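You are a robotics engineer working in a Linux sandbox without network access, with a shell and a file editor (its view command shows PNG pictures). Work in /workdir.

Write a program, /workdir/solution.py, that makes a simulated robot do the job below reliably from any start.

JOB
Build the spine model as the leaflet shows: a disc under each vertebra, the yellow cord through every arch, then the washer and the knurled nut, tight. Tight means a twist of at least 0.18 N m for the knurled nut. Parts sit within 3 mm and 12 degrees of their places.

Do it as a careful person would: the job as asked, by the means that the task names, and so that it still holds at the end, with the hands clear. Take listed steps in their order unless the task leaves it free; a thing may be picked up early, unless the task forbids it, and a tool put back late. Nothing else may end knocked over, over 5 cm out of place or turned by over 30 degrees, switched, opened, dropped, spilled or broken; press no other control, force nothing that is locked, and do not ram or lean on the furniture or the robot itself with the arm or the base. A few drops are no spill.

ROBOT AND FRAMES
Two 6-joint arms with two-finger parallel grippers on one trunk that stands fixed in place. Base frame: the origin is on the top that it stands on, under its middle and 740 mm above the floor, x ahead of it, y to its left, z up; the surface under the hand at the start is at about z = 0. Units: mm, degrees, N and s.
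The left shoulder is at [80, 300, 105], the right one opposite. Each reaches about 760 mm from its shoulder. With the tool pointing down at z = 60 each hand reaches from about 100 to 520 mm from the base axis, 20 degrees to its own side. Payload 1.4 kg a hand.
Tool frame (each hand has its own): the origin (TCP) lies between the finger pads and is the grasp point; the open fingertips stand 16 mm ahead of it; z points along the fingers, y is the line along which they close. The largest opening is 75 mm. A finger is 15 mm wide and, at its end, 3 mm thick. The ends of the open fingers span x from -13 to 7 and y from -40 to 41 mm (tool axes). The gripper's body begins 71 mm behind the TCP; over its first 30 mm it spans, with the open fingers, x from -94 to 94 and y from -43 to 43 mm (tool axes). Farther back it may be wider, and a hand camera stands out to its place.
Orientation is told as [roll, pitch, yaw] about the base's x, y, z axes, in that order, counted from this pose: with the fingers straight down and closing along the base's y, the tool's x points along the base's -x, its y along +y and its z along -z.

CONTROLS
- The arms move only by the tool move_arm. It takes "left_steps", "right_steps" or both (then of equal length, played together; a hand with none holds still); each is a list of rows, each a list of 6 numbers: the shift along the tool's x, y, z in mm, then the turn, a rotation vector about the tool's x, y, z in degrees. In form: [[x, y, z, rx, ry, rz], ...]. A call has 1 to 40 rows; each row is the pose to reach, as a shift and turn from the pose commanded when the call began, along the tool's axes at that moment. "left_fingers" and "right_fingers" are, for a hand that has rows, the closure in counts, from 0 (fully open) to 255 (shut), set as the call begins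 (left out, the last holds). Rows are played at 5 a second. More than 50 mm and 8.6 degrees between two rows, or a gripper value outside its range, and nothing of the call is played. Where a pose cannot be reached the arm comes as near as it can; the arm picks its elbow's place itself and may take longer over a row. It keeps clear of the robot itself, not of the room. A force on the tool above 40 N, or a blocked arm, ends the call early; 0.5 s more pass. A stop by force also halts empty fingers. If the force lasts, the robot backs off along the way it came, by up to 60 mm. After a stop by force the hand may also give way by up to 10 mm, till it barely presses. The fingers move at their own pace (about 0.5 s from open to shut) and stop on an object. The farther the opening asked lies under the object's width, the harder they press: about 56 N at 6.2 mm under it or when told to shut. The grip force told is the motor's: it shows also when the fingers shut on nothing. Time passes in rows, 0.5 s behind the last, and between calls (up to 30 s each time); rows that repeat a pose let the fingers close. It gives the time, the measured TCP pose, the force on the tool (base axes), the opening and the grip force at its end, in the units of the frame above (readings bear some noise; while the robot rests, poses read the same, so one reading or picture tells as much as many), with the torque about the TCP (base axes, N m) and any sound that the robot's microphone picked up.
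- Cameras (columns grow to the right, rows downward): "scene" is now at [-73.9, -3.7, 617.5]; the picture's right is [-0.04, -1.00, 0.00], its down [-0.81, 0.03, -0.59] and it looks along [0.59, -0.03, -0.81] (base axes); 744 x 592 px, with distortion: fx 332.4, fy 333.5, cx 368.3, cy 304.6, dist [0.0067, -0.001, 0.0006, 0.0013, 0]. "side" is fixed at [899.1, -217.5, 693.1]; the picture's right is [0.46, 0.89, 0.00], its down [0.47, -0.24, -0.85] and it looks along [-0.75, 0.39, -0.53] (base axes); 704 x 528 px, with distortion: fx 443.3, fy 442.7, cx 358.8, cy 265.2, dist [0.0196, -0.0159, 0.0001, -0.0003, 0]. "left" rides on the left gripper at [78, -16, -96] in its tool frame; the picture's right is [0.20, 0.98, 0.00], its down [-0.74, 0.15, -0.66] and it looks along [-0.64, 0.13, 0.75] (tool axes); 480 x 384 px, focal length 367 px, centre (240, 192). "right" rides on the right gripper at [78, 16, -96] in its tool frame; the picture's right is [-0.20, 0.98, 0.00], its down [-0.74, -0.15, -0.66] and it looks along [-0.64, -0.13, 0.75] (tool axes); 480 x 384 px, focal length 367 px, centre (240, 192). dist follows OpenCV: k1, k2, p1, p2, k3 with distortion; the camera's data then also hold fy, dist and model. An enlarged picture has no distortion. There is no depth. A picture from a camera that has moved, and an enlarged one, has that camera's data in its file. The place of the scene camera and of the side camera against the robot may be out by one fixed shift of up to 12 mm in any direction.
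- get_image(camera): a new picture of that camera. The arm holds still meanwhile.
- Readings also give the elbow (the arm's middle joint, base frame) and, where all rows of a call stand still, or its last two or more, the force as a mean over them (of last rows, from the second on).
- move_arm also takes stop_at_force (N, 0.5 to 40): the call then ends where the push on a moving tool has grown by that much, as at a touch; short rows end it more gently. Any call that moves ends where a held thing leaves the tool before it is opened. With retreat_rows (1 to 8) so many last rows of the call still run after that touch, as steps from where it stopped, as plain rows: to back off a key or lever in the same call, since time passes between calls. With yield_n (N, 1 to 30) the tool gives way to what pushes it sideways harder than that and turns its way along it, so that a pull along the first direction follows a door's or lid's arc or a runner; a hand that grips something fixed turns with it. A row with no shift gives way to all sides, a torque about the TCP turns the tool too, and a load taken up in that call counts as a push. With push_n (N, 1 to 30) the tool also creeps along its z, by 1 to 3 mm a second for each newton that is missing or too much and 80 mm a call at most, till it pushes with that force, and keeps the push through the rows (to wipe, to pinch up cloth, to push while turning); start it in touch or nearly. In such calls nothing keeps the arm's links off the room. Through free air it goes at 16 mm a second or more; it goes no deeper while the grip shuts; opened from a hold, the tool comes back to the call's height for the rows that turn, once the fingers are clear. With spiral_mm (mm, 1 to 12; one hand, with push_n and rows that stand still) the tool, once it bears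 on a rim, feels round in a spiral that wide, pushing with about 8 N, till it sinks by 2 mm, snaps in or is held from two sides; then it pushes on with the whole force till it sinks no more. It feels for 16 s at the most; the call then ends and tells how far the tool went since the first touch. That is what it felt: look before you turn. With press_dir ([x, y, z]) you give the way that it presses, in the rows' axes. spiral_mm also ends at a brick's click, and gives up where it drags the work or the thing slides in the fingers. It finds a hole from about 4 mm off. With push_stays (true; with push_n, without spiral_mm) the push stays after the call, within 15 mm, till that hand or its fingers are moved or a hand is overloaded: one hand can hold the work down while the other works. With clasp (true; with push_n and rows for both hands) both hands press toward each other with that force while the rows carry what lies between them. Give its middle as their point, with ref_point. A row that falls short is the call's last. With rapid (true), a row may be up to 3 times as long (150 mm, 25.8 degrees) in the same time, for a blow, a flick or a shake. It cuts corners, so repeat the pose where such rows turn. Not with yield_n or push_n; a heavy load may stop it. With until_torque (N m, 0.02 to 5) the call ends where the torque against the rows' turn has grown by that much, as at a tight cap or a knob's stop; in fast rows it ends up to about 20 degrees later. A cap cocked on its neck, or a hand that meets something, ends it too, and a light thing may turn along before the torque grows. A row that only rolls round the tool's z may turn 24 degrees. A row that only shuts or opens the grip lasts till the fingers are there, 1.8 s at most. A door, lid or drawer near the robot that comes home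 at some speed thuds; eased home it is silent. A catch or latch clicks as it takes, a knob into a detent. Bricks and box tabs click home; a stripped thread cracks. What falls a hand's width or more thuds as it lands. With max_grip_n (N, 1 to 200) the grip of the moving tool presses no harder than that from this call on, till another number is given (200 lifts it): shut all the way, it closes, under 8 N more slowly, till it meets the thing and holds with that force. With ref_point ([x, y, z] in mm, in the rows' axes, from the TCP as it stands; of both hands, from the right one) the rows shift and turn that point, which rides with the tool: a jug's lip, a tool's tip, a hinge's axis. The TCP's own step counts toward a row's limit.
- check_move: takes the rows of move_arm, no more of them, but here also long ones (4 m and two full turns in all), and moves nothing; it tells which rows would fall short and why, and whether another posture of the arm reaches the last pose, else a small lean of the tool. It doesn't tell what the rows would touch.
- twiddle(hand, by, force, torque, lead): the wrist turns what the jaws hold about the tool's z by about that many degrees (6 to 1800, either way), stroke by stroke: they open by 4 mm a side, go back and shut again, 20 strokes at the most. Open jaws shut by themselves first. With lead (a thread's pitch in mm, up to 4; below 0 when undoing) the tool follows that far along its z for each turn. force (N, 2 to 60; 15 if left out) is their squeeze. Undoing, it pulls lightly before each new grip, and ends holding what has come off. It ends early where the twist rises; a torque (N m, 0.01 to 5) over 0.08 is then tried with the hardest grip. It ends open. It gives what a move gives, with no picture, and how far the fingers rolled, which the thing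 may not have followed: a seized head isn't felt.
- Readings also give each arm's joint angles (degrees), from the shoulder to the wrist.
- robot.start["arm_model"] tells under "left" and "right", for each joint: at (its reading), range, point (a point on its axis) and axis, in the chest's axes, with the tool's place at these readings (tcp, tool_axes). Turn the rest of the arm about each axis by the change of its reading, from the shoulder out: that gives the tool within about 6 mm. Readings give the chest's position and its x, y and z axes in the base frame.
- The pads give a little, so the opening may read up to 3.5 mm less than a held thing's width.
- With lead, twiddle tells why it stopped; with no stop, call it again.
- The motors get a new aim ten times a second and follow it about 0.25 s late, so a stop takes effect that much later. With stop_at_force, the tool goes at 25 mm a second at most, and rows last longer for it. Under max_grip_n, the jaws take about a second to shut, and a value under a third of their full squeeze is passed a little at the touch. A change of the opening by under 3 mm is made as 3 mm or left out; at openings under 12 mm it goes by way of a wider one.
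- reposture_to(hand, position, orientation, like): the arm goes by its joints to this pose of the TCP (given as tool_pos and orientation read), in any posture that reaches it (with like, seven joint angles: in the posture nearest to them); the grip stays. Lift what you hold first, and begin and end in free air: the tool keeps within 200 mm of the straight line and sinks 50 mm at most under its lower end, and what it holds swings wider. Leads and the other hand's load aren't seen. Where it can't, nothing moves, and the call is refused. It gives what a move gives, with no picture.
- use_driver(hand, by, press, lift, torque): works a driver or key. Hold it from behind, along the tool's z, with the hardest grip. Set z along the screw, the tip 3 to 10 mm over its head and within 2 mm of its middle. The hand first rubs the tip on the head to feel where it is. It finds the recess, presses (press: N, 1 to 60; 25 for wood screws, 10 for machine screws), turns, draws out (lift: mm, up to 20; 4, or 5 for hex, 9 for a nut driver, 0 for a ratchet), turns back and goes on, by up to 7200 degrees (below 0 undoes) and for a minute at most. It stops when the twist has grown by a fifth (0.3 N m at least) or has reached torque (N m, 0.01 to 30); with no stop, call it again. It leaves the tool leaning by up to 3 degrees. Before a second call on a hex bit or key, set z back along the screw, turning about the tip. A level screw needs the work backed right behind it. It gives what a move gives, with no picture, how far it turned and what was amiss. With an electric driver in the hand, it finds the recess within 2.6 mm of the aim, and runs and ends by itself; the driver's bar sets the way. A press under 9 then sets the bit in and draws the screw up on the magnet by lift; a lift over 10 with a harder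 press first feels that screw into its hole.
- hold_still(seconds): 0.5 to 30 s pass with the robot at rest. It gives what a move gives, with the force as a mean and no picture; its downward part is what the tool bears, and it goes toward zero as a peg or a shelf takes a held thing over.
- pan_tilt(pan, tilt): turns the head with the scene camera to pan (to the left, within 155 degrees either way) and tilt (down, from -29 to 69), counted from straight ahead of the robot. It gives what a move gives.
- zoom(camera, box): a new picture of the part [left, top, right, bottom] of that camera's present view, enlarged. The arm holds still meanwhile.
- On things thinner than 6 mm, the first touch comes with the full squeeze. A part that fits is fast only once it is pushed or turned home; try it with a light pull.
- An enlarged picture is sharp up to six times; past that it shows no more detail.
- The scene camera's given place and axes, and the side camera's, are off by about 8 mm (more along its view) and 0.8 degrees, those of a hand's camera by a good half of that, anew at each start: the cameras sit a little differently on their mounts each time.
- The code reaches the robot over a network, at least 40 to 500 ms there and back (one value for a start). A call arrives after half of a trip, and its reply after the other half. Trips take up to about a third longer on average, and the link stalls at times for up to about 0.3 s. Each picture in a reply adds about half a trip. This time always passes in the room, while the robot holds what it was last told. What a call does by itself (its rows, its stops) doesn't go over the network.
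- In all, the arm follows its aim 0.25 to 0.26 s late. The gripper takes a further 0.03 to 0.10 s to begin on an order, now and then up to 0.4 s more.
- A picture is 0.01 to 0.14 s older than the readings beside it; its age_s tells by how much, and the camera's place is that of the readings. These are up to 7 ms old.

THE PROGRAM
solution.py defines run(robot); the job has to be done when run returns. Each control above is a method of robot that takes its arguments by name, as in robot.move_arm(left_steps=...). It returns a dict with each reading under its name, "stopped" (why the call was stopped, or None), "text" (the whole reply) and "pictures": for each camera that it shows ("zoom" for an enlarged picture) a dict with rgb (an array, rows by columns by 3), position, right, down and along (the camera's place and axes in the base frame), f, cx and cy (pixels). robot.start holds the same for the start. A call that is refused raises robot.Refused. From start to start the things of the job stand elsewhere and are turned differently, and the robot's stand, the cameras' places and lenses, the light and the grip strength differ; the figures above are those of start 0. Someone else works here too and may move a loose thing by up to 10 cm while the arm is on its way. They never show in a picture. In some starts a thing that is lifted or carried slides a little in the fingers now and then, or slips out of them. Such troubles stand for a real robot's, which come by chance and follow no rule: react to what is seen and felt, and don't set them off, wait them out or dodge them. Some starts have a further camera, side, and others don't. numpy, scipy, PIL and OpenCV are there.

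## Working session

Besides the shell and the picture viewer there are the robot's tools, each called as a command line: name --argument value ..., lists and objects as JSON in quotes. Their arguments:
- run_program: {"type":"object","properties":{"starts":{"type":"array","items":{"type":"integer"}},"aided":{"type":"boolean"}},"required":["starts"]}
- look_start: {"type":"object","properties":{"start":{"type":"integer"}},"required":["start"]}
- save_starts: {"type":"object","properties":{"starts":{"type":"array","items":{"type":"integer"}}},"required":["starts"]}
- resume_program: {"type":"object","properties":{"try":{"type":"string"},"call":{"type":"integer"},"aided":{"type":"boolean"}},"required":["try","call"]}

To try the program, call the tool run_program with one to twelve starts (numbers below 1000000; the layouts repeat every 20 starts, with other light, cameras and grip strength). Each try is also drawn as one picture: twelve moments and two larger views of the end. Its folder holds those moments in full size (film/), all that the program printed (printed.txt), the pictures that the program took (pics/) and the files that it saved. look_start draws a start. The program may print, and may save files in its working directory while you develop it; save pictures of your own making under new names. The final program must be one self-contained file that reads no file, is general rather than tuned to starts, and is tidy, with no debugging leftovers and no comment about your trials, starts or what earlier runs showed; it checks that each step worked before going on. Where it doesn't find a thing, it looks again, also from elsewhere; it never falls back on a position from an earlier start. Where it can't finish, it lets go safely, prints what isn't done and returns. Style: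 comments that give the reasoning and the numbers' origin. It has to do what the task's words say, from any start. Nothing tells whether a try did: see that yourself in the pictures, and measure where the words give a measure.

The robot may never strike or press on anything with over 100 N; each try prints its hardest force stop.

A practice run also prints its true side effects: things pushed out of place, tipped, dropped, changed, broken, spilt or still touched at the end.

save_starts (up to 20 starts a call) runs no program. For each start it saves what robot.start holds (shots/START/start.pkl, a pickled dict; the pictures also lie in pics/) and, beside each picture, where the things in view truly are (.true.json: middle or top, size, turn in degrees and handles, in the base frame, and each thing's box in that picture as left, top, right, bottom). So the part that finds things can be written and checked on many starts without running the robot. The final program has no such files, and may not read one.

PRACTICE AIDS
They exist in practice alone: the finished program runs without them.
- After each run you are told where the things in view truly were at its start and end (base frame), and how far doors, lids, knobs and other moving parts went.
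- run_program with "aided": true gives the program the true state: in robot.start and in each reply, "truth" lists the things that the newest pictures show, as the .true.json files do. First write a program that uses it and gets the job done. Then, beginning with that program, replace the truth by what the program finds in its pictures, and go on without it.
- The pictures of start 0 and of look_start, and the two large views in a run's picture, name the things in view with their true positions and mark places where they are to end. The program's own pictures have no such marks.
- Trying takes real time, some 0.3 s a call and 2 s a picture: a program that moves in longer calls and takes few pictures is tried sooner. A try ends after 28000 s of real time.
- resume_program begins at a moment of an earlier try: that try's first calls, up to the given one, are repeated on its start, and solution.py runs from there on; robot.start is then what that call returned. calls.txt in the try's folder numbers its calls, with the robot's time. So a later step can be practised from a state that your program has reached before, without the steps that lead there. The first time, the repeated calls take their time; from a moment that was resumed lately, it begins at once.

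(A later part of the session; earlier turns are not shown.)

```bash
cd /workdir && cat src/80_hands.py src/90_job.py
```

```text
# ------------------------------------------------------- picking parts up

# The arms reach the rod's top only with the fingers leaning by 40 degrees or more, and
# past 48 the hand's camera comes too near the mat while they pick.
THREADING_TILTS = (45, 41)
SQUEEZE = 25.0          # firm enough for parts of a few dozen grams
LEEWAY = 14.0           # the fingers open this much wider than the part
STAND_OFF = 50.0        # from here the hand still passes over a lying vertebra


def grip_pose(tilt, azimuth, above=0.5):
    """The tool in a part's frame: fingertips beside the hole, this far above the underside."""
    pose = hand_pose(0 * UP, tilt, azimuth)
    lowest = apply(pose, FINGERTIP + [FINGER_EDGE, 0, 16])[:, 2].min()
    # An upright finger meets the part with the middle of its end, a leaning one with its corner.
    touching = apply(pose, [FINGER_EDGE - np.interp(tilt, [0, 45], [5.5, 0.7]), 0, 15.4])
    return moved(pose, [-touching[0], -touching[1], above - lowest])


def gripped_width(kind, grip):
    return 2 * np.linalg.norm(kind.half_axes * grip[:2, 1])


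def askew(grip):
    """By how many degrees the jaws are turned from a vertebra's widest span."""
    return abs(wrap(2 * bearing(grip[:3, 1]) - 180)) / 2


def grips_for(kind, tilts):
    """Grips that suit a part. A vertebra's body is oval, and its processes leave little room."""
    if kind not in VERTEBRAE:
        return [grip_pose(tilt, azimuth, 5.0 if kind is NUT else 0.3) for tilt in tilts for azimuth in range(0, 360, 10)]
    grips = []
    for tilt in tilts:
        for azimuth in np.add.outer([0, 180], np.arange(-30, 31, 5)).flat:
            for above in (0.5, 5, 9):
                grip = grip_pose(tilt, azimuth, above)
                balls = np.vstack([hand_balls(1, gripped_width(kind, grip) + more) for more in (4, LEEWAY)])
                if (kind.shape.distance(apply(grip, balls[:, :3])) - balls[:, 3]).min() > 1.9:
                    grips.append(grip)
                    break
    return grips


def drawn_back(pose, distance):
    """The tool on its way to or from a grip, on which the part stays in its camera's view."""
    return moved(pose, distance * unit(0.5 * UP - pose[:3, 2]))


class Handler(Bench):
    """Picks up and puts down loose parts."""

    def __init__(self, robot):
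        super().__init__(robot)
        self.failed = []                # arm and tool pose of each grip that did not work

    def rate_grips(self, arm, part, pose, grips):
        """How well each grip can be made on the part in this pose, up to 10; below zero it cannot."""
        rating = np.full(len(grips), -1.0)
        if not grips:
            return rating
        backs = (0, 20, STAND_OFF)
        postures, room = arm.ik(np.array([drawn_back(pose @ grip, back) for grip in grips for back in backs]))
        room = room.reshape(-1, len(backs)).min(axis=1) - 3
        postures = postures[np.repeat(room > 0, len(backs))]
        if len(postures):
            width = 2 * part.kind.radius + LEEWAY
            gaps = clearance(arm, postures, self.things(arm, [part, self.other(arm)]), width, floor=-99) - 4
            # Only the slim fingertips may brush the mat or the table.
            centres, radii = arm_balls(arm, postures, width)
            ground = MAT_TOP * (inside_mat(self.mat, centres) > -radii) + np.where(radii > 5, 6, -2.5)
            gaps[(centres[..., 2] - radii < ground).any(axis=1)] = -1
            rating[room > 0] = np.minimum(np.minimum(gaps.reshape(-1, len(backs)).min(axis=1), room[room > 0]), 10)
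        for pose_then in (pose_then for arm_then, pose_then in self.failed if arm_then is arm):
            differ = np.linalg.inv(pose_then) @ pose @ np.array(grips)
            rating[(np.linalg.norm(differ[:, :3, 3], axis=1) < 12) & (np.linalg.norm(turn_of(differ), axis=1) < 18)] = -1
        return rating

    def look_at(self, arm, part, reach):
        """Measure a lying part with this hand's camera, and note where it is."""
        view = self.eyes[arm].look(part.top, part.kind.shape.high[1] + reach + 8)
        sighting = Sighting(view, part, reach, 1.5, self.screens([part]))
        if part.kind in VERTEBRAE:
            orient([sighting], [UP], (6, 3))
        show(part.kind.name, sighting)
        if not sighting.convinces(0.45):
            self.loose.remove(part)
            raise Trouble(f'the {part.kind.name} is not where it was')
        sighting = Sighting(view, sighting.part, 1.5, 4.0, self.screens([part]))
        sighting.sharpen(5, np.eye(3) if part.slope > 5 else [UP])
        show(part.kind.name, sighting)
        log('look', part.kind.name, sighting.score, sighting.part.place, sighting.part.place - part.place, wrap(sighting.part.yaw - part.yaw), sighting.part.slope)
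        part.pose = sighting.part.pose

    def pick(self, arm, part, grip):
        width = gripped_width(part.kind, grip)
        arm.open_to(width + LEEWAY)
        self.go(arm, arm.ik(drawn_back(part.pose @ grip, STAND_OFF))[0])
        self.look_at(arm, part, 12)
        goal = part.pose @ grip
        self.failed.append((arm, goal))
        arm.slide(drawn_back(goal, 24))
        arm.slide(drawn_back(goal, 8))
        # The fingertips may now touch the mat, so the rest is not used for trimming.
        arm.slide(goal, trim=False)
        log('arrived', arm.pose[:3, 3] - goal[:3, 3])
        if arm.pose[2, 3] - goal[2, 3] > 0.7:
            arm.slide(moved(goal, (goal[2, 3] - arm.pose[2, 3]) * UP), trim=False)
        arm.fingers(255, 7, max_grip_n=SQUEEZE)
        log('gripped', arm.width, width, arm.reading('grasp_force'), arm.pose[:3, 3] - goal[:3, 3])
        # The pads and a disc's rubber give by up to 4 mm.
        if not -6 < arm.width - width < 3:
            arm.open_to(width + LEEWAY)
            arm.slide(drawn_back(goal, STAND_OFF))
            raise Trouble(f'the fingers did not close on the {part.kind.name}')
        self.failed.pop()
        held = np.linalg.inv(arm.pose) @ part.pose
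        held[1, 3] = 0                  # the jaws centre it
        self.loose.remove(part)
        arm.load = part, held
        arm.slide(drawn_back(arm.pose, STAND_OFF))

    def let_go(self, arm):
        """Open the fingers and draw them back; gives the part."""
        part, held = arm.load
        part.pose, arm.load = arm.pose @ held, None
        arm.open_to(gripped_width(part.kind, np.linalg.inv(held)) + LEEWAY - 3)
        arm.slide(drawn_back(arm.pose, STAND_OFF))
        return part

    def put_down(self, arm, pose):
        goal = pose @ np.linalg.inv(arm.load[1])
        self.go(arm, arm.ik(drawn_back(goal, STAND_OFF))[0])
        arm.slide(moved(goal, 32 * UP))
        arm.slide(moved(goal, 7 * UP))
        arm.slide(moved(goal, -2 * UP), 30, trim=False)
        self.loose.append(self.let_go(arm))
        self.loose[-1].pose = rigid([*self.loose[-1].place[:2], pose[2, 3]], self.loose[-1].yaw * UP)

    def free_poses(self, arm, part, yaws):
        """Poses on the mat where the part can lie clear of all else, the nearest first.

        The yaws are counted from the direction in which the arm reaches out to the place.
        """
        spots = apply(self.mat, [(x, y, 0) for x in range(-120, 121, 30) for y in range(-240, 241, 30)])
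        spots = sorted([np.r_[part.place[:2], MAT_TOP], *spots], key=lambda spot: np.linalg.norm(spot - part.place))
        balls, things = part.kind.shape.balls, self.things(arm, [part, self.other(arm)])
        for spot in spots:
            for yaw in yaws:
                pose = rigid(spot, (bearing(spot - arm.points[0]) + yaw) * UP)
                centres = apply(pose, balls[:, :3])
                if inside_mat(self.mat, spot) > 28 and all(
                        (shape.distance(apply(np.linalg.inv(at), centres)) - balls[:, 3]).min() > 10 for shape, at in things):
                    yield pose


# ----------------------------------------------------------------- the job

HOVER = 30.0            # a carried part arrives this far above the rod


class Builder(Handler):
    """Stacks the parts on the rod."""

    @property
    def seat(self):
        """The height above the mat at which the next part comes to rest."""
        return SEAT + sum(part.kind.height for part in self.stack)

    def on_rod(self, height):
        return self.stand @ rigid(height * UP)

    def lowest(self, arm, kind, grip):
        """How far down the rod this grip can take a part, and the joints' least room on the way."""
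        heights = np.r_[ROD_TOP + HOVER, np.arange(ROD_TOP, self.seat, -6), self.seat]
        postures, room = arm.ik(np.array([self.on_rod(height) @ grip for height in heights]))
        things = self.things(arm, [self.other(arm), *self.stack])
        gaps = clearance(arm, postures, things, gripped_width(kind, grip))
        count = np.argmax(np.r_[(room < 4) | (gaps < 3), True])
        return (heights[count - 1], room[:count].min()) if count else (np.inf, -1)

    def threading_grips(self, arm, kind):
        """The grips with which this arm can thread a part, in the stand's frame, the best first."""
        grips = [grip for grip in grips_for(kind, THREADING_TILTS) if kind is NUT or kind is WASHER or askew(grip) < 45]
        room = arm.ik(np.array([self.on_rod(ROD_TOP) @ grip for grip in grips]))[1]
        rated = []
        for grip in np.array(grips)[room > 8]:
            height, room = self.lowest(arm, kind, grip)
            # The rod meets the palm 110 mm above the fingertips; the first parts slide the rest.
            if height <= max(self.seat, ROD_TOP - 80):
                rated.append((min(room, 20) - height / 2 - 0.4 * askew(grip) * (kind in VERTEBRAE), grip))
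        return [grip for _, grip in sorted(rated, key=lambda pair: -pair[0])]

    def fetch(self, kind):
        """Pick up a part of this kind ready for threading, or else lay it where that can be done."""
        parts = [part for part in self.loose if part.kind is kind]
        if not parts:
            raise Trouble(f'no {kind.name} is to be seen')
        wanted = {arm: self.threading_grips(arm, kind) for arm in self.arms}
        if kind not in VERTEBRAE:
            # A round part may be taken from any side.
            wanted = {arm: grips_for(kind, THREADING_TILTS) if grips else [] for arm, grips in wanted.items()}
        options = [(rating - 0.15 * k * (kind in VERTEBRAE) + 5 * grips[k][2, 2] - np.linalg.norm(part.place - arm.points[0]) / 100
                    - 0.01 * abs(wrap(bearing((part.pose @ grips[k])[:3, 2]) - bearing(part.place - arm.points[0]))),
                    arm, part, grips[k])
                   for arm, grips in wanted.items() for part in parts if np.linalg.norm(part.place - arm.points[0]) < 560
                   for k, rating in enumerate(self.rate_grips(arm, part, part.pose, grips)) if rating > 1]
        if options:
            rating, arm, part, grip = max(options, key=lambda option: option[0])
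            log('fetch', kind.name, arm.name, rating, part.place, 'az', bearing(grip[:3, 2]), 'above', grip[2, 3])
            self.pick(arm, part, grip)
        else:
            self.stage(parts, wanted)

    def stage(self, parts, wanted):
        """Move one of the parts to a place and turn in which one of the wanted grips is free."""
        grips = grips_for(parts[0].kind, (0, 15, 30, 45))
        options = [(self.rate_grips(arm, part, part.pose, grips), arm, part) for arm in self.arms for part in parts]
        for here, arm, part in sorted(options, key=lambda option: -option[0].max()):
            usable = [grip for grip, rating in zip(grips, here) if rating > max(0, here.max() - 6)]
            for taker in (arm, self.other(arm)) if usable else ():
                best = wanted[taker][:4] if part.kind in VERTEBRAE else wanted[taker][::2]
                swings = (0, 25, -25, 50, -50) if part.kind in VERTEBRAE else (0, 60, -60, 120, -120, 180)
                for pose in self.free_poses(taker, part, [swing - bearing(grip[:3, 2]) for swing in swings for grip in best[:1]]):
                    if self.rate_grips(taker, part, pose, best).max() < 8:
                        continue
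                    there = self.rate_grips(arm, part, pose, usable)
                    if there.max() > 3:
                        merit = np.minimum(there, self.rate_grips(arm, part, part.pose, usable)) - 99 * (there <= 3)
                        grip = usable[np.argmax(merit - [0.2 * askew(g) * (part.kind in VERTEBRAE) for g in usable])]
                        log('stage', part.kind.name, arm.name, part.place, part.yaw, '->', pose[:3, 3], bearing(pose[:3, 0]), 'grip', grip[:3, 2], askew(grip))
                        self.pick(arm, part, grip)
                        return self.put_down(arm, pose)
        raise Trouble(f'no hand can get at the {parts[0].kind.name}')

    def watch(self, arm, grip):
        """Bring the other hand's camera to where it sees the rod's top across this hand."""
        other = self.other(arm)
        azimuth = bearing((self.stand @ grip)[:3, 2])
        wishes = [(distance, 45 + dip, azimuth + arm.side * apart, dip) for apart in (90, 100, 80, 112, 68, 125)
                  for distance in (275, 255, 235) for dip in (0, 8, 15)]
        postures = self.vantages(other, self.on_rod(ROD_TOP)[:3, 3], wishes, 14)
        if not len(postures):
            raise Trouble('the free hand finds no view of the rod')
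        self.go(other, postures[0])

    def sight_held(self, camera, part, reach, across):
        """A held part and the rod's nearest point as one picture shows them, and its level cross axis."""
        view = camera.look(part.place - 8 * UP, part.kind.shape.high[0] * 0.7 + 26)
        screens, axes = self.screens([ROD, CORD, *self.stack]), np.eye(3)[:2 + (part.kind in VERTEBRAE)]
        patch, outline = rod_patch(view, self.stand[:3, 3], max(ROD_TOP - 40, self.seat + 3), ROD_TOP - 3, 4, 5.0, screens)
        score, shift = patch.locate(outline, (4, 0))
        show('rod', patch, outline, shift, score)
        if score < 0.25:
            raise Trouble('the rod is not where it was')
        rough = Sighting(view, part, reach, 2.0, screens)
        if rough.score < 0.55 and across > 0.5:
            # Seen nearly edge-on, a lean toward the camera looks like one away from it; only a turn in the picture is sure.
            orient([rough], [unit(patch.axes[2] * [1, 1, 0]), *axes[2:]], (4, 2))
        show('rough', rough)
        if rough.score < 0.25:
            raise Trouble(f'the {part.kind.name} does not sit right in the fingers')
        fine = Sighting(view, rough.part, (min(across, 1), 1), 4.0, screens).sharpen(across, axes, 3, across)
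        show('fine', fine)
        log('seen', camera.name, rough.score, fine.part.place - part.place, turn_of(fine.part.pose @ np.linalg.inv(part.pose)), 'rod', score, shift[0])
        return fine.part, patch.point(shift), unit(np.cross(patch.point(shift) - patch.eye, UP))

    def sight_hole(self, arm):
        """Note how the part sits in the fingers, and give how far its hole stands beside the rod.

        Each camera sees part and rod in one picture, so errors of its own place cancel.
        """
        part = Part(arm.load[0].kind, arm.pose @ arm.load[1])
        # The part can slide along the jaws, but hardly up or down by more than a third of its height.
        sag = part.kind.height / 3 + 1
        seen, rod, side_on = self.sight_held(self.eyes[self.other(arm)], part, (16, sag + 3), 1.0)
        ahead = side_on @ (seen.place - rod)
        along = np.cross(arm.pose[:3, 1], UP)
        slide = (ahead - side_on @ (part.place - self.stand[:3, 3])) / (side_on @ along)
        part.pose = moved(seen.pose, part.place + slide * along - seen.place)
        # The fingertips hide a flat part's sides from their own camera, but they hold it midway.
        across = 0.3 if part.kind.height < 10 else 1.0
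        part.pose = moved(part.pose, (arm.pose[:3, 3] - part.place) @ arm.pose[:3, 1] * arm.pose[:3, 1])
        own, rod, head_on = self.sight_held(self.eyes[arm], part, (2.5 * across, sag), across)
        differ, sights = turn_of(seen.pose @ np.linalg.inv(own.pose)), np.cross([side_on, head_on], UP)
        turn = np.linalg.solve([*sights, UP], [sights[0] @ differ, 0, differ[2] / 2])
        arm.load = arm.load[0], np.linalg.inv(arm.pose) @ turned(own.pose, turn, own.place)
        return np.linalg.solve([side_on, head_on, UP], [ahead, head_on @ (own.place - rod), 0])

    def line_up(self, arm):
        """Bring the held part just over the rod; gives the tool's pose that sets it on the tip."""
        kind, held = arm.load[0].kind, arm.load[1]
        if kind not in VERTEBRAE:
            # A round part's own x axis is free, so it is renamed to suit the best grip.
            swing = bearing(np.linalg.inv(held)[:3, 2]) - bearing(self.threading_grips(arm, kind)[0][:3, 2])
            arm.load = arm.load[0], held @ rigid(turn=swing * UP)
        grip = np.linalg.inv(arm.load[1])
        self.go(arm, arm.ik(self.on_rod(ROD_TOP + HOVER) @ grip)[0])
        self.watch(arm, grip)
        arm.slide(self.on_rod(ROD_TOP + 16) @ grip)
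        for count, gap in enumerate((9, 5, 4, 3.5, 3, 3, 3)):
            beside = self.sight_hole(arm)
            now = arm.pose @ arm.load[1]
            turn = turn_of(self.stand @ np.linalg.inv(now)) * [1, 1, kind in VERTEBRAE]
            # The holes leave 0.75 mm and 3 degrees of play, and the rod's end is chamfered.
            goal = turned(arm.pose, turn * (np.linalg.norm(turn) > (2 if count else 1)), now[:3, 3])
            goal = moved(goal, (MAT_TOP + ROD_TOP - now[2, 3]) * UP - beside)
            log('beside', beside, turn, now[2, 3] - MAT_TOP - ROD_TOP)
            if count and np.linalg.norm(beside) < 0.4 + 0.1 * count and np.linalg.norm(turn) < 3:
                return goal
            arm.slide(moved(goal, gap * UP))
        raise Trouble(f'the {kind.name} does not come over the rod')

    def thread(self, arm):
        """Lower the held part down the rod and let go of it."""
        kind = arm.load[0].kind
        on_tip = self.line_up(arm)
        checkpoint(self)
        end = self.lowest(arm, kind, np.linalg.inv(arm.load[1]))[0]
        # The rod enters first, then the cord; each is checked before the part goes further.
        for height in sorted({max(end, h) for h in (ROD_TOP - 14, CORD_TOP - 25, end)}, reverse=True):
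            goal = moved(on_tip, (height - ROD_TOP - 2 * (height == self.seat)) * UP)
            self.make_way(arm, arm.line(goal), 3)
            arm.slide(goal, 25 if height > CORD_TOP - 30 else 60, trim=False)
            log('lower', height, arm.pose[:3, 3] - goal[:3, 3], arm.reading('force'))
            if arm.pose[2, 3] - goal[2, 3] > 8:
                arm.slide(moved(on_tip, HOVER * UP), trim=False)
                raise Trouble(f'the {kind.name} catches on its way down')
        part = self.let_go(arm)
        part.pose = self.on_rod(self.seat)
        self.stack.append(part)
        self.inspect(arm, part)

    def inspect(self, arm, part):
        azimuth = bearing(arm.pose[:3, 2])
        wishes = [(distance, tilt, azimuth - arm.side * swing, 5) for swing in (15, 30, 0, 45)
                  for distance in (210, 240) for tilt in (42, 32, 22)]
        self.go(arm, self.vantages(arm, part.top, wishes, 12, [self.other(arm)])[0])
        view = self.eyes[arm].look(part.top, 55)
        sighting = Sighting(view, part, 6, 3.0, self.screens(self.stack + [PEDESTAL])).sharpen(1, np.eye(3))
        show('seated', sighting)
        log('seated', part.kind.name, sighting.score, sighting.part.place - part.place, turn_of(sighting.part.pose @ np.linalg.inv(part.pose)))

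    def build(self):
        while len(self.stack) < len(ORDER) - 1:
            checkpoint(self)
            holder = next((arm for arm in self.arms if arm.load), None)
            try:
                if holder:
                    self.thread(holder)
                else:
                    self.fetch(ORDER[len(self.stack)])
            except Trouble as trouble:
                log('TROUBLE', trouble)
                self.troubles = getattr(self, 'troubles', 0) + 1
                if self.troubles > 3:
                    raise
                for arm in self.arms:
                    if arm.load and arm.width < 15:
                        arm.load = None
                self.review()
        checkpoint(self)


def run(robot):
    builder = Builder(robot)
    plan, view = builder.get_ready()
    builder.calibrate(builder.survey(plan), view)
    builder.build()
```

```bash
cd /workdir && cat build.py harness.py show.py dev.py xl.py xa.py o
```

```text
"""python3 build.py [dev|final] [experiment.py] [run:call]: join src/*.py into solution.py; lines with log( are dev only"""
import sys,glob,re,pickle,base64
s=''.join(open(f).read() for f in sorted(glob.glob('/workdir/src/*.py')))
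if sys.argv[1]=='final':
    s=''.join(l for l in s.splitlines(True) if not re.match(r'\s*(log|show|checkpoint)\(',l))
    s=s.rstrip()+'\n'
else:
    res=None
    s+='\ndef resume(job): job.build()\n'
    for f in sys.argv[2:]:
        if ':' in f:
            run,call=f.split(':'); h=open(f'/workdir/runs/{run}/states.pkl','rb')
            while not res:
                n,blob=pickle.load(h)
                if n==int(call): res=(n,base64.b64encode(blob).decode())
        else: s+='\n'+open(f).read()
    s+=f'\n_RESUME = {res!r}\n'+open('/workdir/show.py').read()+open('/workdir/harness.py').read()
compile(s,'solution.py','exec'); open('/workdir/solution.py','w').write(s); print(len(s.splitlines()),'lines')

# ---- dev harness
import pickle as _pickle, time as _time, traceback as _tb
np.set_printoptions(precision=2, suppress=True, linewidth=220)
_out = open('out.txt', 'w')
_state = {'n': _RESUME[0] if _RESUME else 0, 'clock': 0}
def log(*a):
    _out.write('[%d %.0fs] ' % (_state['n'], _state['clock']) + ' '.join('%.2f' % b if isinstance(b, (float, np.floating)) else str(b) for b in a) + '\n'); _out.flush()
class _Proxy:
    def __init__(s, robot):
        s.robot = robot; s.start = robot.start; s.Refused = robot.Refused
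        s.file = open('replay.pkl', 'wb'); s.keep('start', {'first': _state['n']}, robot.start)
    def keep(s, name, kw, r):
        r = dict(r)
        r['pictures'] = {k: {**p, 'rgb': cv2.imencode('.jpg', p['rgb'], [cv2.IMWRITE_JPEG_QUALITY, 97, cv2.IMWRITE_JPEG_SAMPLING_FACTOR, cv2.IMWRITE_JPEG_SAMPLING_FACTOR_444])[1]} for k, p in (r.get('pictures') or {}).items()}
        _pickle.dump((name, kw, r), s.file); s.file.flush()
    def __getattr__(s, name):
        def f(**kw):
            try: r = getattr(s.robot, name)(**kw)
            except s.robot.Refused as e:
                s.keep(name, kw, {'refused': str(e)}); raise
            _state['n'] += 1; _state['clock'] = r.get('clock', _state['clock']); s.keep(name, kw, r); return r
        return f
def checkpoint(job):
    with open('states.pkl', 'ab') as f: _pickle.dump((_state['n'], _freeze(job)), f)
    log('checkpoint')
_run = run
def run(robot):
    t = _time.process_time()
    try:
        if _RESUME:
            import base64
            resume(_thaw(base64.b64decode(_RESUME[1]), _Proxy(robot)))
        else: _run(_Proxy(robot))
    except Exception: log(_tb.format_exc()); print('CRASH')
    log('cpu', _time.process_time() - t)

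_shown=[]
def show(tag, patch, outline=None, shift=(0, 0), score=0):
    if isinstance(patch, Sighting): patch, outline, shift, score = patch.patch, patch.outline, patch.shift, patch.score
    k = 300 / patch.rgb.shape[0]
    im = patch.rgb[:, :, ::-1].copy(); im[patch.shown == 0, 2] //= 2
    im = cv2.resize(im, (300, 300), interpolation=cv2.INTER_CUBIC if k > 1 else cv2.INTER_AREA)
    if outline is not None:
        for p in (((outline[::(2 if len(outline) > 120 else 1), :2] + shift) * patch.scale + patch.half + .5) * k).astype(int):
            if 0 <= p.min() and p.max() < 300: im[p[1], p[0]] = (0, 255, 255) if im[p[1], p[0]].mean() < 150 else (0, 0, 255)
    cv2.putText(im, '%d %s %.2f (%.1f %.1f)' % (_state['n'], tag, score, *shift), (2, 12), 0, .42, (255, 0, 255), 1)
    with open(_state.get('shown', 'shown.pkl'), 'ab') as f: _pickle.dump((_state['n'], tag, cv2.imencode('.jpg', im, [cv2.IMWRITE_JPEG_QUALITY, 92])[1]), f)

import io as _io, zlib as _zlib
def _freeze(job):
    class P(_pickle.Pickler):
        def persistent_id(s, o):
            if isinstance(o, type) and globals().get(o.__name__) is o: return ('g', o.__name__)
            if isinstance(o, Kind): return ('k', o.name)
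            if o is job.link.robot: return ('r', '')
            if isinstance(o, np.ndarray) and o.size > 20000: return ('n', '')
    f = _io.BytesIO(); P(f).dump(job); return _zlib.compress(f.getvalue())
def _thaw(blob, robot):
    class U(_pickle.Unpickler):
        def persistent_load(s, p):
            return globals()[p[1]] if p[0] == 'g' else next(k for k in ORDER if k.name == p[1]) if p[0] == 'k' else robot if p[0] == 'r' else None
    return U(_io.BytesIO(_zlib.decompress(blob))).load()
"""offline helpers: import the modules in src as one namespace"""
import glob,pickle,json,numpy as np
np.set_printoptions(precision=2,suppress=True,linewidth=200)
for _f in sorted(glob.glob('/workdir/src/*.py')): exec(compile(open(_f).read(),_f,'exec'),globals())
class Fake:
    class Refused(Exception): pass
    def __init__(s,n): s.start=pickle.load(open(f'/workdir/shots/{n}/start.pkl','rb'))
def truth(n):
    T={}
    for f in sorted(glob.glob(f'/workdir/shots/{n}/pics/*.true.json')):
        for t in json.load(open(f))['things']:
            if 'centre' in t: T[(t['name'],tuple(t['centre']))]=t
    return list(T.values())
import pickle as _pickle, os
from mont import mont
_state={'n':0,'clock':0,'shown':'/tmp/shown.pkl'}
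exec(open('/workdir/show.py').read())
quiet={'trim','found','cal'}
def log(*a): a[0] in quiet or print('[%d]'%_state['n'],*['%.2f'%b if isinstance(b,(float,np.floating)) else b for b in a])
def stream(f):
    out=[]
    with open(f,'rb') as h:
        while True:
            try: out.append(pickle.load(h))
            except Exception: return out
def decode(r):
    r=dict(r); r['pictures']={k:{**p,'rgb':cv2.imdecode(p['rgb'],1)} for k,p in r['pictures'].items()}; return r
class End(BaseException): pass
class Replay:
    class Refused(Exception): pass
    def __init__(s,run):
        s.calls=stream(f'/workdir/runs/{run}/replay.pkl'); s.start=decode(s.calls[0][2]); s.i=0; _state['n']=0
    def __getattr__(s,name):
        def f(**kw):
            s.i+=1
            if s.i>=len(s.calls) or s.calls[s.i][0]!=name: raise End(s.i,name)
            if 'refused' in s.calls[s.i][2]: raise s.Refused(s.calls[s.i][2]['refused'])
            _state['n']+=1; return decode(s.calls[s.i][2])
        return f
def fresh():
    if os.path.exists('/tmp/shown.pkl'): os.remove('/tmp/shown.pkl')
def sheet(f='/tmp/shown.pkl',sel=lambda n,t:True,cols=6,w=300,most=30):
    L=[cv2.imdecode(i,1) for n,t,i in stream(f) if sel(n,t)]; print(len(L),'shown'); mont(L[:most],'/tmp/a.png',cols,w)
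def true_parts(n):
    out=[]
    for t in truth(n%20):
        k=next((k for k in ORDER if k.name in t['name']),None)
        if k is None: continue
        c=np.array(t['centre'],float)
        if k in VERTEBRAE: c-=26.5*level(t['yaw']+90)
        out.append((k,c,wrap(t['yaw']+90),t['tilt']))
    return out
def miss(n,part):
    m=(part.place+part.top)/2
    k,c,yaw,tilt=min((t for t in true_parts(n) if t[0] is part.kind),key=lambda t:np.linalg.norm(t[1]-m))
    return m-c,(wrap(part.yaw-yaw) if k in VERTEBRAE else 0),tilt

def load_state(run,call,robot=None):
    blob=dict(stream(f'/workdir/runs/{run}/states.pkl'))[call]
    return _thaw(blob,robot)
def checkpoint(job): pass
def at_call(run,call,src=None):
    """job as it was at a checkpoint, wired to the recorded replies that follow"""
    r=Replay(run); first=r.calls[0][1].get('first',0); r.i=call-first; _state['n']=call
    return load_state(src or run,call,r)
def pics(run,calls,cols=3,w=480):
    C=stream(f'/workdir/runs/{run}/replay.pkl'); first=C[0][1].get('first',0); ims=[]
    for n in calls:
        if not 0<n-first<len(C) or 'refused' in C[n-first][2]: continue
        for p in decode(C[n-first][2])['pictures'].values():
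            im=np.ascontiguousarray(p['rgb'][:,:,::-1] if p['down'][2]<0 else p['rgb'][::-1,::-1,::-1]); cv2.putText(im,str(n),(3,15),0,.55,(255,0,255),2); ims.append(im)
    print(len(ims),'pictures'); mont(ims,'/tmp/a.png',cols,w)
def tr(b,word=''):
    r=b.link.call('get_image',camera='scene'); T=r.get('truth',[]); T=T.get('things',[]) if isinstance(T,dict) else T
    log('truth',*[(t['name'][-12:],t['centre'],t.get('yaw'),t.get('tilt')) for t in T if word in t['name'] and 'centre' in t and t['centre'][2]>62 and 'leafl' not in t['name']])
def heard(b): log('reply',[l for l in b.link.reply['text'].split('\n') if not l.startswith(('left_','right_','chest','head','clock'))])
def run(robot): pass
def nut(b,tag=''):
    r=b.link.call('get_image',camera=b.cam); T=r.get('truth',[])
    a=b.arm
    log(tag,*[(t['name'][-5:],t['centre'],t.get('yaw'),t.get('tilt'),t.get('foot_top_z')) for t in T if t['name'] in('knurled nut','spine stand')],'F',a.reading('force'),a.reading('torque'),'w',a.width,'az %.1f'%bearing(a.pose[:3,2]),a.pose[:3,3])
def arc(b,arm,centre,azs,tilt=72,deep=6):
    poses=[]
    for a in azs:
        p=hand_pose(0*UP,tilt,a)
        poses.append(moved(p,centre+5*UP-apply(p,[FINGER_EDGE,0,deep])))
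    return arm.ik(np.array(poses))
def jac(arm,q,pt):
    L=arm.links(q)
    ax=np.einsum('jab,jb->ja',L[:,:3,:3],arm.axes); pts=np.einsum('jab,jb->ja',L[:,:3,:3],arm.points)+L[:,:3,3]
    return np.c_[np.cross(ax,pt-pts)/1000,ax]
def wrench(b,arm,n=2):
    R=[b.link.call('hold_still',seconds=0.5) for _ in range(n)]; arm.update()
    return np.r_[np.mean([r[arm.name+'_mean force'] for r in R],0),np.mean([r[arm.name+'_torque'] for r in R],0)]
#!/bin/bash
# o [run]: tidy log of the newest (or given) run
r=${1:-$(ls runs | tail -1)}; grep -v -e '] trim' -e '] found' -e '] cal [0-9] ' runs/$r/out.txt | grep -v -e '^    ' | cut -c1-230
```

```bash
cd /workdir && for f in x3.py x4.py x5.py x6.py; do echo "#### $f"; cat $f; done; ./o 031_start3 | tail -40
```

```text
#### x3.py
def tr(b,word):
    b.scene.look()
    for t in b.link.reply.get('truth',{}).get('things',[]) if isinstance(b.link.reply.get('truth'),dict) else b.link.reply.get('truth',[]):
        if word in t['name']: log('truth',{k:v for k,v in t.items() if k!='box'})
def run(robot):
    b=Handler(robot); plan,view=b.get_ready(); b.calibrate(b.survey(plan),view); checkpoint(b); resume(b)
def resume(b):
    arm=b.arms[0]; other=b.arms[1]
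    grips=[grip_pose(45,az) for az in range(-90,91,10)]
    best=max(((r-abs(i-9)*.1,k,i) for k,p in enumerate(b.loose) if p.kind is DISC for i,r in enumerate(b.rate_grips(arm,p,grips))))
    part,grip=b.loose[best[1]],grips[best[2]]; log('grip',best,part.place)
    # touch test with open fingers round the part
    arm.open_to(60); b.go(arm, arm.ik(drawn_back(part.pose @ grip, 50))[0]); b.look_at(arm,part,10)
    g=part.pose@grip
    arm.slide(moved(g,20*UP)); arm.slide(moved(g,6*UP))
    for dz in (4,3,2,1,0,-1,-2,-3,-4,-6,-8):
        arm.play([arm.ik(moved(g,dz*UP),arm.q)[0]],trim=False); log('touch',dz,arm.pose[:3,3]-g[:3,3],arm.reading('force'))
    b.eyes[arm].look(part.top,45)
    arm.slide(drawn_back(g,50)); checkpoint(b)
    b.pick(arm,part,grip); b.eyes[arm].look(arm.pose[:3,3],45); checkpoint(b)
    tip=apply(b.stand,ROD_TOP*UP)
    def at(gap): return rigid(tip+gap*UP,(-25-bearing(grip[:3,2]))*UP)@np.linalg.inv(arm.load[1])
    b.go(arm,arm.ik(at(30))[0])
    P=b.vantages(other,tip,[(d,t,az,dip) for d in (210,230) for t in (45,40) for az in (65,75) for dip in (0,8)],20,); log(len(P))
    b.go(other,P[0]); arm.slide(at(12)); arm.slide(at(6)); checkpoint(b)
    for a in b.arms: b.eyes[a].look(); b.eyes[a].look(tip,45); b.eyes[a].look(tip,10)
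    b.scene.look(tip,60); tr(b,'disc')
#### x4.py
def resume(b):
    arm=b.arms[0]; other=b.arms[1]
    g=moved(arm.pose,[.4,-.2,0])
    arm.slide(moved(g,-15*UP),20,trim=False)
    b.make_way(arm,arm.line(moved(g,-110*UP)))
    for dz in (80,95,100,105,110,115,120):
        arm.slide(moved(g,-dz*UP),60,trim=False); log('down',dz,arm.pose[:3,3]-g[:3,3],arm.reading('force'),clearance(arm,arm.q[None],[(ROD,b.stand)]))
    b.eyes[arm].look(); tr(b); checkpoint(b)
    arm.slide(moved(g,-95*UP),60,trim=False)
    arm.open_to(56); heard(b); tr(b)
    arm.slide(moved(arm.pose,-70*level(-25))); heard(b)
#### x5.py
def resume(b): b.__class__=Builder; b.build()
#### x6.py
def resume(b):
    arm=b.arm; centre=b.centre
    for stroke in range(3):
        arm.fingers(255,7); nut(b,'grip')
        for a in np.arange(74,15,-6):
            arm.play(arc(b,arm,centre,[a+4,a+2,a])[0],trim=False)
            extra=[l for l in b.link.reply['text'].split('\n') if not l.startswith(('left','right','chest','head','clock'))]
            T=[arm.reading('torque')[2]]+[b.link.call('hold_still',seconds=0.5)['right_torque'][2] for _ in range(3)]
            nut(b,'to %d T %s %.2f %s'%(a,T,np.mean(T),extra))
            if np.median(T)>0.8: return
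        arm.open_to(46); nut(b,'open')
        arm.follow(arc(b,arm,centre,np.linspace(a,88,10))[0],190,trim=False)
        arm.follow(arc(b,arm,centre,[84,80])[0],190,trim=False)
[669 1213s] grip ('stand', [293.0, 7.0, 129.0], -84.0, 0, [10.0, 248.0]) ('d nut', [281.0, 6.0, 238.0], -120.0, 0, [231.0, 246.0]) F [0.3, -1.0, 2.2] [0.08, 0.06, 0.11] w 25.40 az 79.7 [278.62   1.49 247.42]
[674 1218s] to 74 T [0.19, 0.23, 0.34, 0.18] 0.23 [] ('stand', [293.0, 7.0, 129.0], -84.0, 0, [10.0, 248.0]) ('d nut', [281.0, 6.0, 238.0], -126.0, 0, [231.0, 246.0]) F [2.2, -1.2, 1.1] [0.08, 0.08, 0.18] w 25.40 az 74.4 [278.68  
[679 1223s] to 68 T [0.39, 0.18, 0.35, 0.21] 0.28 [] ('stand', [293.0, 7.0, 129.0], -84.0, 0, [10.0, 248.0]) ('d nut', [281.0, 6.0, 238.0], -132.0, 0, [231.0, 246.0]) F [1.7, -0.2, 0.6] [-0.14, -0.12, 0.21] w 25.40 az 68.8 [278.33
[684 1229s] to 62 T [0.45, 0.22, 0.19, 0.35] 0.30 [] ('stand', [293.0, 7.0, 129.0], -84.0, 0, [10.0, 248.0]) ('d nut', [281.0, 6.0, 238.0], -138.0, 0, [231.0, 246.0]) F [1.8, -1.1, 0.9] [0.28, 0.05, 0.35] w 25.20 az 62.8 [277.76  
[689 1234s] to 56 T [0.53, 0.21, 0.2, 0.2] 0.28 [] ('stand', [292.0, 6.0, 129.0], -85.0, 0, [10.0, 248.0]) ('d nut', [280.0, 5.0, 238.0], -144.0, 0, [231.0, 246.0]) F [0.8, 0.2, -0.6] [-0.12, -0.11, 0.2] w 25.20 az 56.6 [276.36   
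[694 1240s] to 50 T [0.67, 0.34, 0.27, 0.31] 0.40 [] ('stand', [292.0, 6.0, 129.0], -85.0, 0, [10.0, 248.0]) ('d nut', [280.0, 5.0, 238.0], -150.0, 0, [231.0, 246.0]) F [0.9, -2.5, -1.9] [0.04, 0.05, 0.31] w 25.40 az 50.9 [275.81 
[699 1245s] to 44 T [0.7, 0.39, 0.28, 0.31] 0.42 [] ('stand', [291.0, 6.0, 129.0], -86.0, 0, [10.0, 248.0]) ('d nut', [279.0, 5.0, 238.0], -155.0, 0, [231.0, 246.0]) F [1.4, -1.4, -0.9] [-0.09, 0.08, 0.31] w 25.40 az 45.2 [274.65 
[704 1250s] to 38 T [0.58, 0.35, 0.33, 0.37] 0.41 [] ('stand', [290.0, 5.0, 129.0], -87.0, 0, [10.0, 248.0]) ('d nut', [278.0, 4.0, 238.0], -158.0, 0, [231.0, 246.0]) F [0.9, -3.2, -0.2] [0.14, -0.02, 0.37] w 25.60 az 39.4 [273.72
[709 1255s] to 32 T [0.57, 0.32, 0.39, 0.28] 0.39 [] ('stand', [290.0, 5.0, 129.0], -87.0, 0, [10.0, 248.0]) ('d nut', [278.0, 4.0, 238.0], -159.0, 0, [231.0, 246.0]) F [-0.8, -3.5, -0.4] [0.03, 0.02, 0.28] w 26.30 az 33.5 [272.96
[714 1261s] to 26 T [0.39, 0.34, 0.23, 0.27] 0.31 [] ('stand', [290.0, 5.0, 129.0], -87.0, 0, [10.0, 248.0]) ('d nut', [278.0, 4.0, 238.0], -160.0, 0, [231.0, 246.0]) F [-0.1, -2.2, -0.4] [0.09, 0.06, 0.27] w 26.70 az 27.3 [273.2 
[719 1266s] to 20 T [0.4, 0.22, 0.28, 0.34] 0.31 [] ('stand', [290.0, 5.0, 129.0], -87.0, 0, [10.0, 248.0]) ('d nut', [278.0, 4.0, 238.0], -160.0, 0, [231.0, 246.0]) F [1.2, -3.0, -0.1] [0.22, 0.18, 0.34] w 26.80 az 21.1 [274.07  
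[721 1268s] open ('stand', [290.0, 5.0, 129.0], -87.0, 0, [10.0, 248.0]) ('d nut', [278.0, 4.0, 238.0], -160.0, 0, [231.0, 246.0]) F [0.4, 0.3, -0.5] [0.02, 0.01, 0.05] w 46.80 az 19.8 [275.38   2.36 247.64]
[725 1275s] grip ('stand', [290.0, 5.0, 129.0], -87.0, 0, [10.0, 248.0]) ('d nut', [278.0, 4.0, 238.0], -160.0, 0, [231.0, 246.0]) F [1.5, -1.2, 1.1] [0.03, 0.01, 0.25] w 25.90 az 80.1 [276.46   0.02 247.09]
[730 1281s] to 74 T [0.37, 0.27, 0.26, 0.29] 0.30 [] ('stand', [290.0, 5.0, 129.0], -87.0, 0, [10.0, 248.0]) ('d nut', [278.0, 5.0, 238.0], -161.0, 0, [231.0, 246.0]) F [1.6, -0.8, 1.1] [-0.04, -0.04, 0.29] w 26.40 az 75.3 [276.52
[735 1286s] to 68 T [0.32, 0.2, 0.25, 0.25] 0.26 [] ('stand', [290.0, 5.0, 129.0], -87.0, 0, [10.0, 248.0]) ('d nut', [278.0, 5.0, 238.0], -161.0, 0, [231.0, 246.0]) F [2.2, -1.0, 0.3] [0.02, -0.08, 0.25] w 26.70 az 69.2 [276.2   
[740 1291s] to 62 T [0.12, 0.12, 0.1, 0.1] 0.11 [] ('stand', [290.0, 5.0, 129.0], -87.0, 0, [10.0, 248.0]) ('d nut', [278.0, 5.0, 238.0], -161.0, 0, [231.0, 246.0]) F [0.2, -0.2, -1.4] [0.0, -0.08, 0.1] w 26.80 az 62.5 [276.52   1
[745 1297s] to 56 T [0.2, 0.06, 0.08, 0.08] 0.11 [] ('stand', [290.0, 5.0, 129.0], -87.0, 0, [10.0, 248.0]) ('d nut', [278.0, 5.0, 238.0], -161.0, 0, [231.0, 246.0]) F [1.8, 0.3, 0.0] [-0.02, -0.11, 0.08] w 26.50 az 56.4 [275.9   
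[750 1302s] to 50 T [0.08, 0.06, -0.02, 0.04] 0.04 [] ('stand', [290.0, 5.0, 129.0], -87.0, 0, [10.0, 248.0]) ('d nut', [278.0, 5.0, 238.0], -161.0, 0, [231.0, 246.0]) F [0.0, -2.7, 0.1] [0.01, 0.08, 0.04] w 26.00 az 50.3 [275.69 
[755 1307s] to 44 T [0.11, 0.14, 0.02, 0.07] 0.09 [] ('stand', [290.0, 5.0, 129.0], -87.0, 0, [10.0, 248.0]) ('d nut', [278.0, 5.0, 238.0], -161.0, 0, [231.0, 246.0]) F [-1.4, -3.0, 0.1] [-0.01, 0.2, 0.07] w 25.20 az 44.8 [276.2  
[760 1313s] to 38 T [0.5, 0.44, 0.37, 0.21] 0.38 [] ('stand', [290.0, 5.0, 129.0], -87.0, 0, [10.0, 248.0]) ('d nut', [278.0, 4.0, 238.0], -162.0, 0, [231.0, 246.0]) F [3.6, 0.8, 0.0] [-0.02, 0.03, 0.21] w 25.10 az 39.0 [276.37   
[765 1318s] to 32 T [0.78, 0.47, 0.5, 0.31] 0.52 [] ('stand', [289.0, 3.0, 129.0], -89.0, 0, [10.0, 248.0]) ('d nut', [277.0, 3.0, 238.0], -165.0, 0, [231.0, 246.0]) F [1.8, -1.2, -0.2] [-0.09, 0.0, 0.31] w 25.50 az 33.2 [275.16  
[770 1323s] to 26 T [0.45, 0.45, 0.32, 0.35] 0.39 [] ('stand', [288.0, 3.0, 129.0], -90.0, 0, [10.0, 248.0]) ('d nut', [276.0, 3.0, 238.0], -167.0, 0, [231.0, 246.0]) F [4.4, -0.3, 0.1] [-0.09, 0.06, 0.35] w 25.90 az 27.2 [275.38 
[775 1329s] to 20 T [0.43, 0.42, 0.4, 0.33] 0.40 [] ('stand', [287.0, 2.0, 129.0], -91.0, 0, [10.0, 248.0]) ('d nut', [275.0, 3.0, 238.0], -168.0, 0, [231.0, 246.0]) F [2.5, -1.1, 0.6] [-0.21, 0.02, 0.33] w 26.40 az 20.9 [275.65  
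[777 1330s] open ('stand', [287.0, 2.0, 129.0], -91.0, 0, [10.0, 248.0]) ('d nut', [275.0, 3.0, 238.0], -168.0, 0, [231.0, 246.0]) F [0.1, -2.5, -1.3] [-0.01, -0.01, 0.03] w 46.40 az 20.5 [275.75   2.72 246.38]
[781 1338s] grip ('stand', [287.0, 2.0, 129.0], -91.0, 0, [10.0, 248.0]) ('d nut', [275.0, 3.0, 238.0], -168.0, 0, [231.0, 246.0]) F [0.8, -1.0, -0.4] [0.05, 0.01, 0.12] w 25.00 az 80.2 [275.32   0.14 248.05]
[786 1343s] to 74 T [0.58, 0.26, 0.45, 0.25] 0.39 [] ('stand', [287.0, 2.0, 129.0], -92.0, 0, [10.0, 248.0]) ('d nut', [275.0, 2.0, 238.0], -170.0, 0, [231.0, 246.0]) F [0.9, -2.0, 1.8] [-0.04, 0.07, 0.25] w 25.20 az 75.6 [273.64 
[791 1349s] to 68 T [0.38, 0.38, 0.27, 0.3] 0.33 [] ('stand', [286.0, 2.0, 129.0], -92.0, 0, [10.0, 248.0]) ('d nut', [274.0, 2.0, 238.0], -171.0, 0, [231.0, 246.0]) F [0.7, -0.9, 3.7] [-0.17, -0.07, 0.3] w 25.70 az 69.7 [273.39  
[796 1354s] to 62 T [0.34, 0.29, 0.34, 0.31] 0.32 [] ('stand', [286.0, 2.0, 129.0], -92.0, 0, [10.0, 248.0]) ('d nut', [274.0, 2.0, 238.0], -171.0, 0, [231.0, 246.0]) F [1.7, -0.7, 0.9] [-0.11, -0.07, 0.31] w 26.30 az 63.8 [273.85
[801 1360s] to 56 T [0.7, 0.33, 0.22, 0.29] 0.39 [] ('stand', [286.0, 2.0, 129.0], -92.0, 0, [10.0, 248.0]) ('d nut', [274.0, 2.0, 238.0], -172.0, 0, [231.0, 246.0]) F [1.3, 1.1, -1.0] [-0.09, -0.21, 0.29] w 26.70 az 57.7 [274.28 
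[806 1365s] to 50 T [0.26, 0.28, 0.27, 0.27] 0.27 [] ('stand', [286.0, 2.0, 129.0], -92.0, 0, [10.0, 248.0]) ('d nut', [274.0, 2.0, 238.0], -172.0, 0, [231.0, 246.0]) F [2.0, -0.2, -0.3] [-0.02, -0.11, 0.27] w 26.70 az 50.9 [275.3
[811 1370s] to 44 T [0.22, 0.11, 0.11, 0.13] 0.14 [] ('stand', [286.0, 1.0, 129.0], -92.0, 0, [10.0, 248.0]) ('d nut', [274.0, 2.0, 238.0], -172.0, 0, [231.0, 246.0]) F [3.6, 2.2, 0.3] [0.04, -0.07, 0.13] w 26.10 az 44.7 [276.42  
[816 1375s] to 38 T [-0.14, 0.03, 0.03, 0.02] -0.02 [] ('stand', [286.0, 1.0, 129.0], -92.0, 0, [10.0, 248.0]) ('d nut', [274.0, 2.0, 238.0], -172.0, 0, [231.0, 246.0]) F [4.4, 1.7, 0.4] [-0.06, -0.06, 0.02] w 25.20 az 38.0 [277.6
[821 1381s] to 32 T [0.45, 0.25, 0.27, 0.29] 0.32 [] ('stand', [286.0, 1.0, 129.0], -92.0, 0, [10.0, 248.0]) ('d nut', [274.0, 2.0, 238.0], -172.0, 0, [231.0, 246.0]) F [4.4, 1.3, -0.7] [-0.12, -0.09, 0.29] w 24.80 az 32.6 [278.21
[826 1386s] to 26 T [0.41, 0.37, 0.36, 0.3] 0.36 [] ('stand', [285.0, 1.0, 129.0], -93.0, 0, [10.0, 248.0]) ('d nut', [273.0, 1.0, 238.0], -173.0, 0, [231.0, 246.0]) F [5.5, 1.6, -0.7] [-0.07, 0.13, 0.3] w 24.70 az 26.4 [279.37   
[831 1391s] to 20 T [0.63, 0.34, 0.3, 0.36] 0.41 [] ('stand', [282.0, -2.0, 129.0], -96.0, 0, [10.0, 248.0]) ('d nut', [271.0, 0.0, 238.0], -177.0, 0, [231.0, 246.0]) F [2.7, -1.5, -0.3] [-0.14, 0.14, 0.36] w 25.00 az 20.3 [277.3 
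[833 1393s] open ('stand', [282.0, -2.0, 129.0], -96.0, 0, [10.0, 248.0]) ('d nut', [271.0, 0.0, 238.0], -177.0, 0, [231.0, 246.0]) F [0.3, -0.8, -1.6] [0.01, 0.0, 0.04] w 46.90 az 19.9 [277.18   2.33 248.14]
[835 1398s] cpu 1.70
```

```bash
cd /workdir && ls runs; ls runs/031_start3; du -sh runs; df -h . | tail -1; nproc; free -m
```

```text
002_start0
003_start3
004_start3
005_start3
006_start3
007_start3
007_start6
008_start3
009_start3
010_start0
010_start10
010_start12
010_start13
010_start14
010_start2
010_start4
010_start7
011_start3
012_start3
013_start3
014_start3
015_start3
016_start3
017_start3
018_start3
019_start3
020_start3
021_start3
022_start3
023_start3
024_start3
025_start3
026_start3
027_start3
028_start3
029_start3
030_start3
031_start3
calls.txt
film
film.png
out.txt
pics
printed.txt
replay.pkl
solution.py
425M	runs
/dev/vda        252G  2.0G   80G   3% /
2
               total        used        free      shared  buff/cache   available
Mem:            3984         213        3865          13          58        3770
Swap:              0           0           0
```

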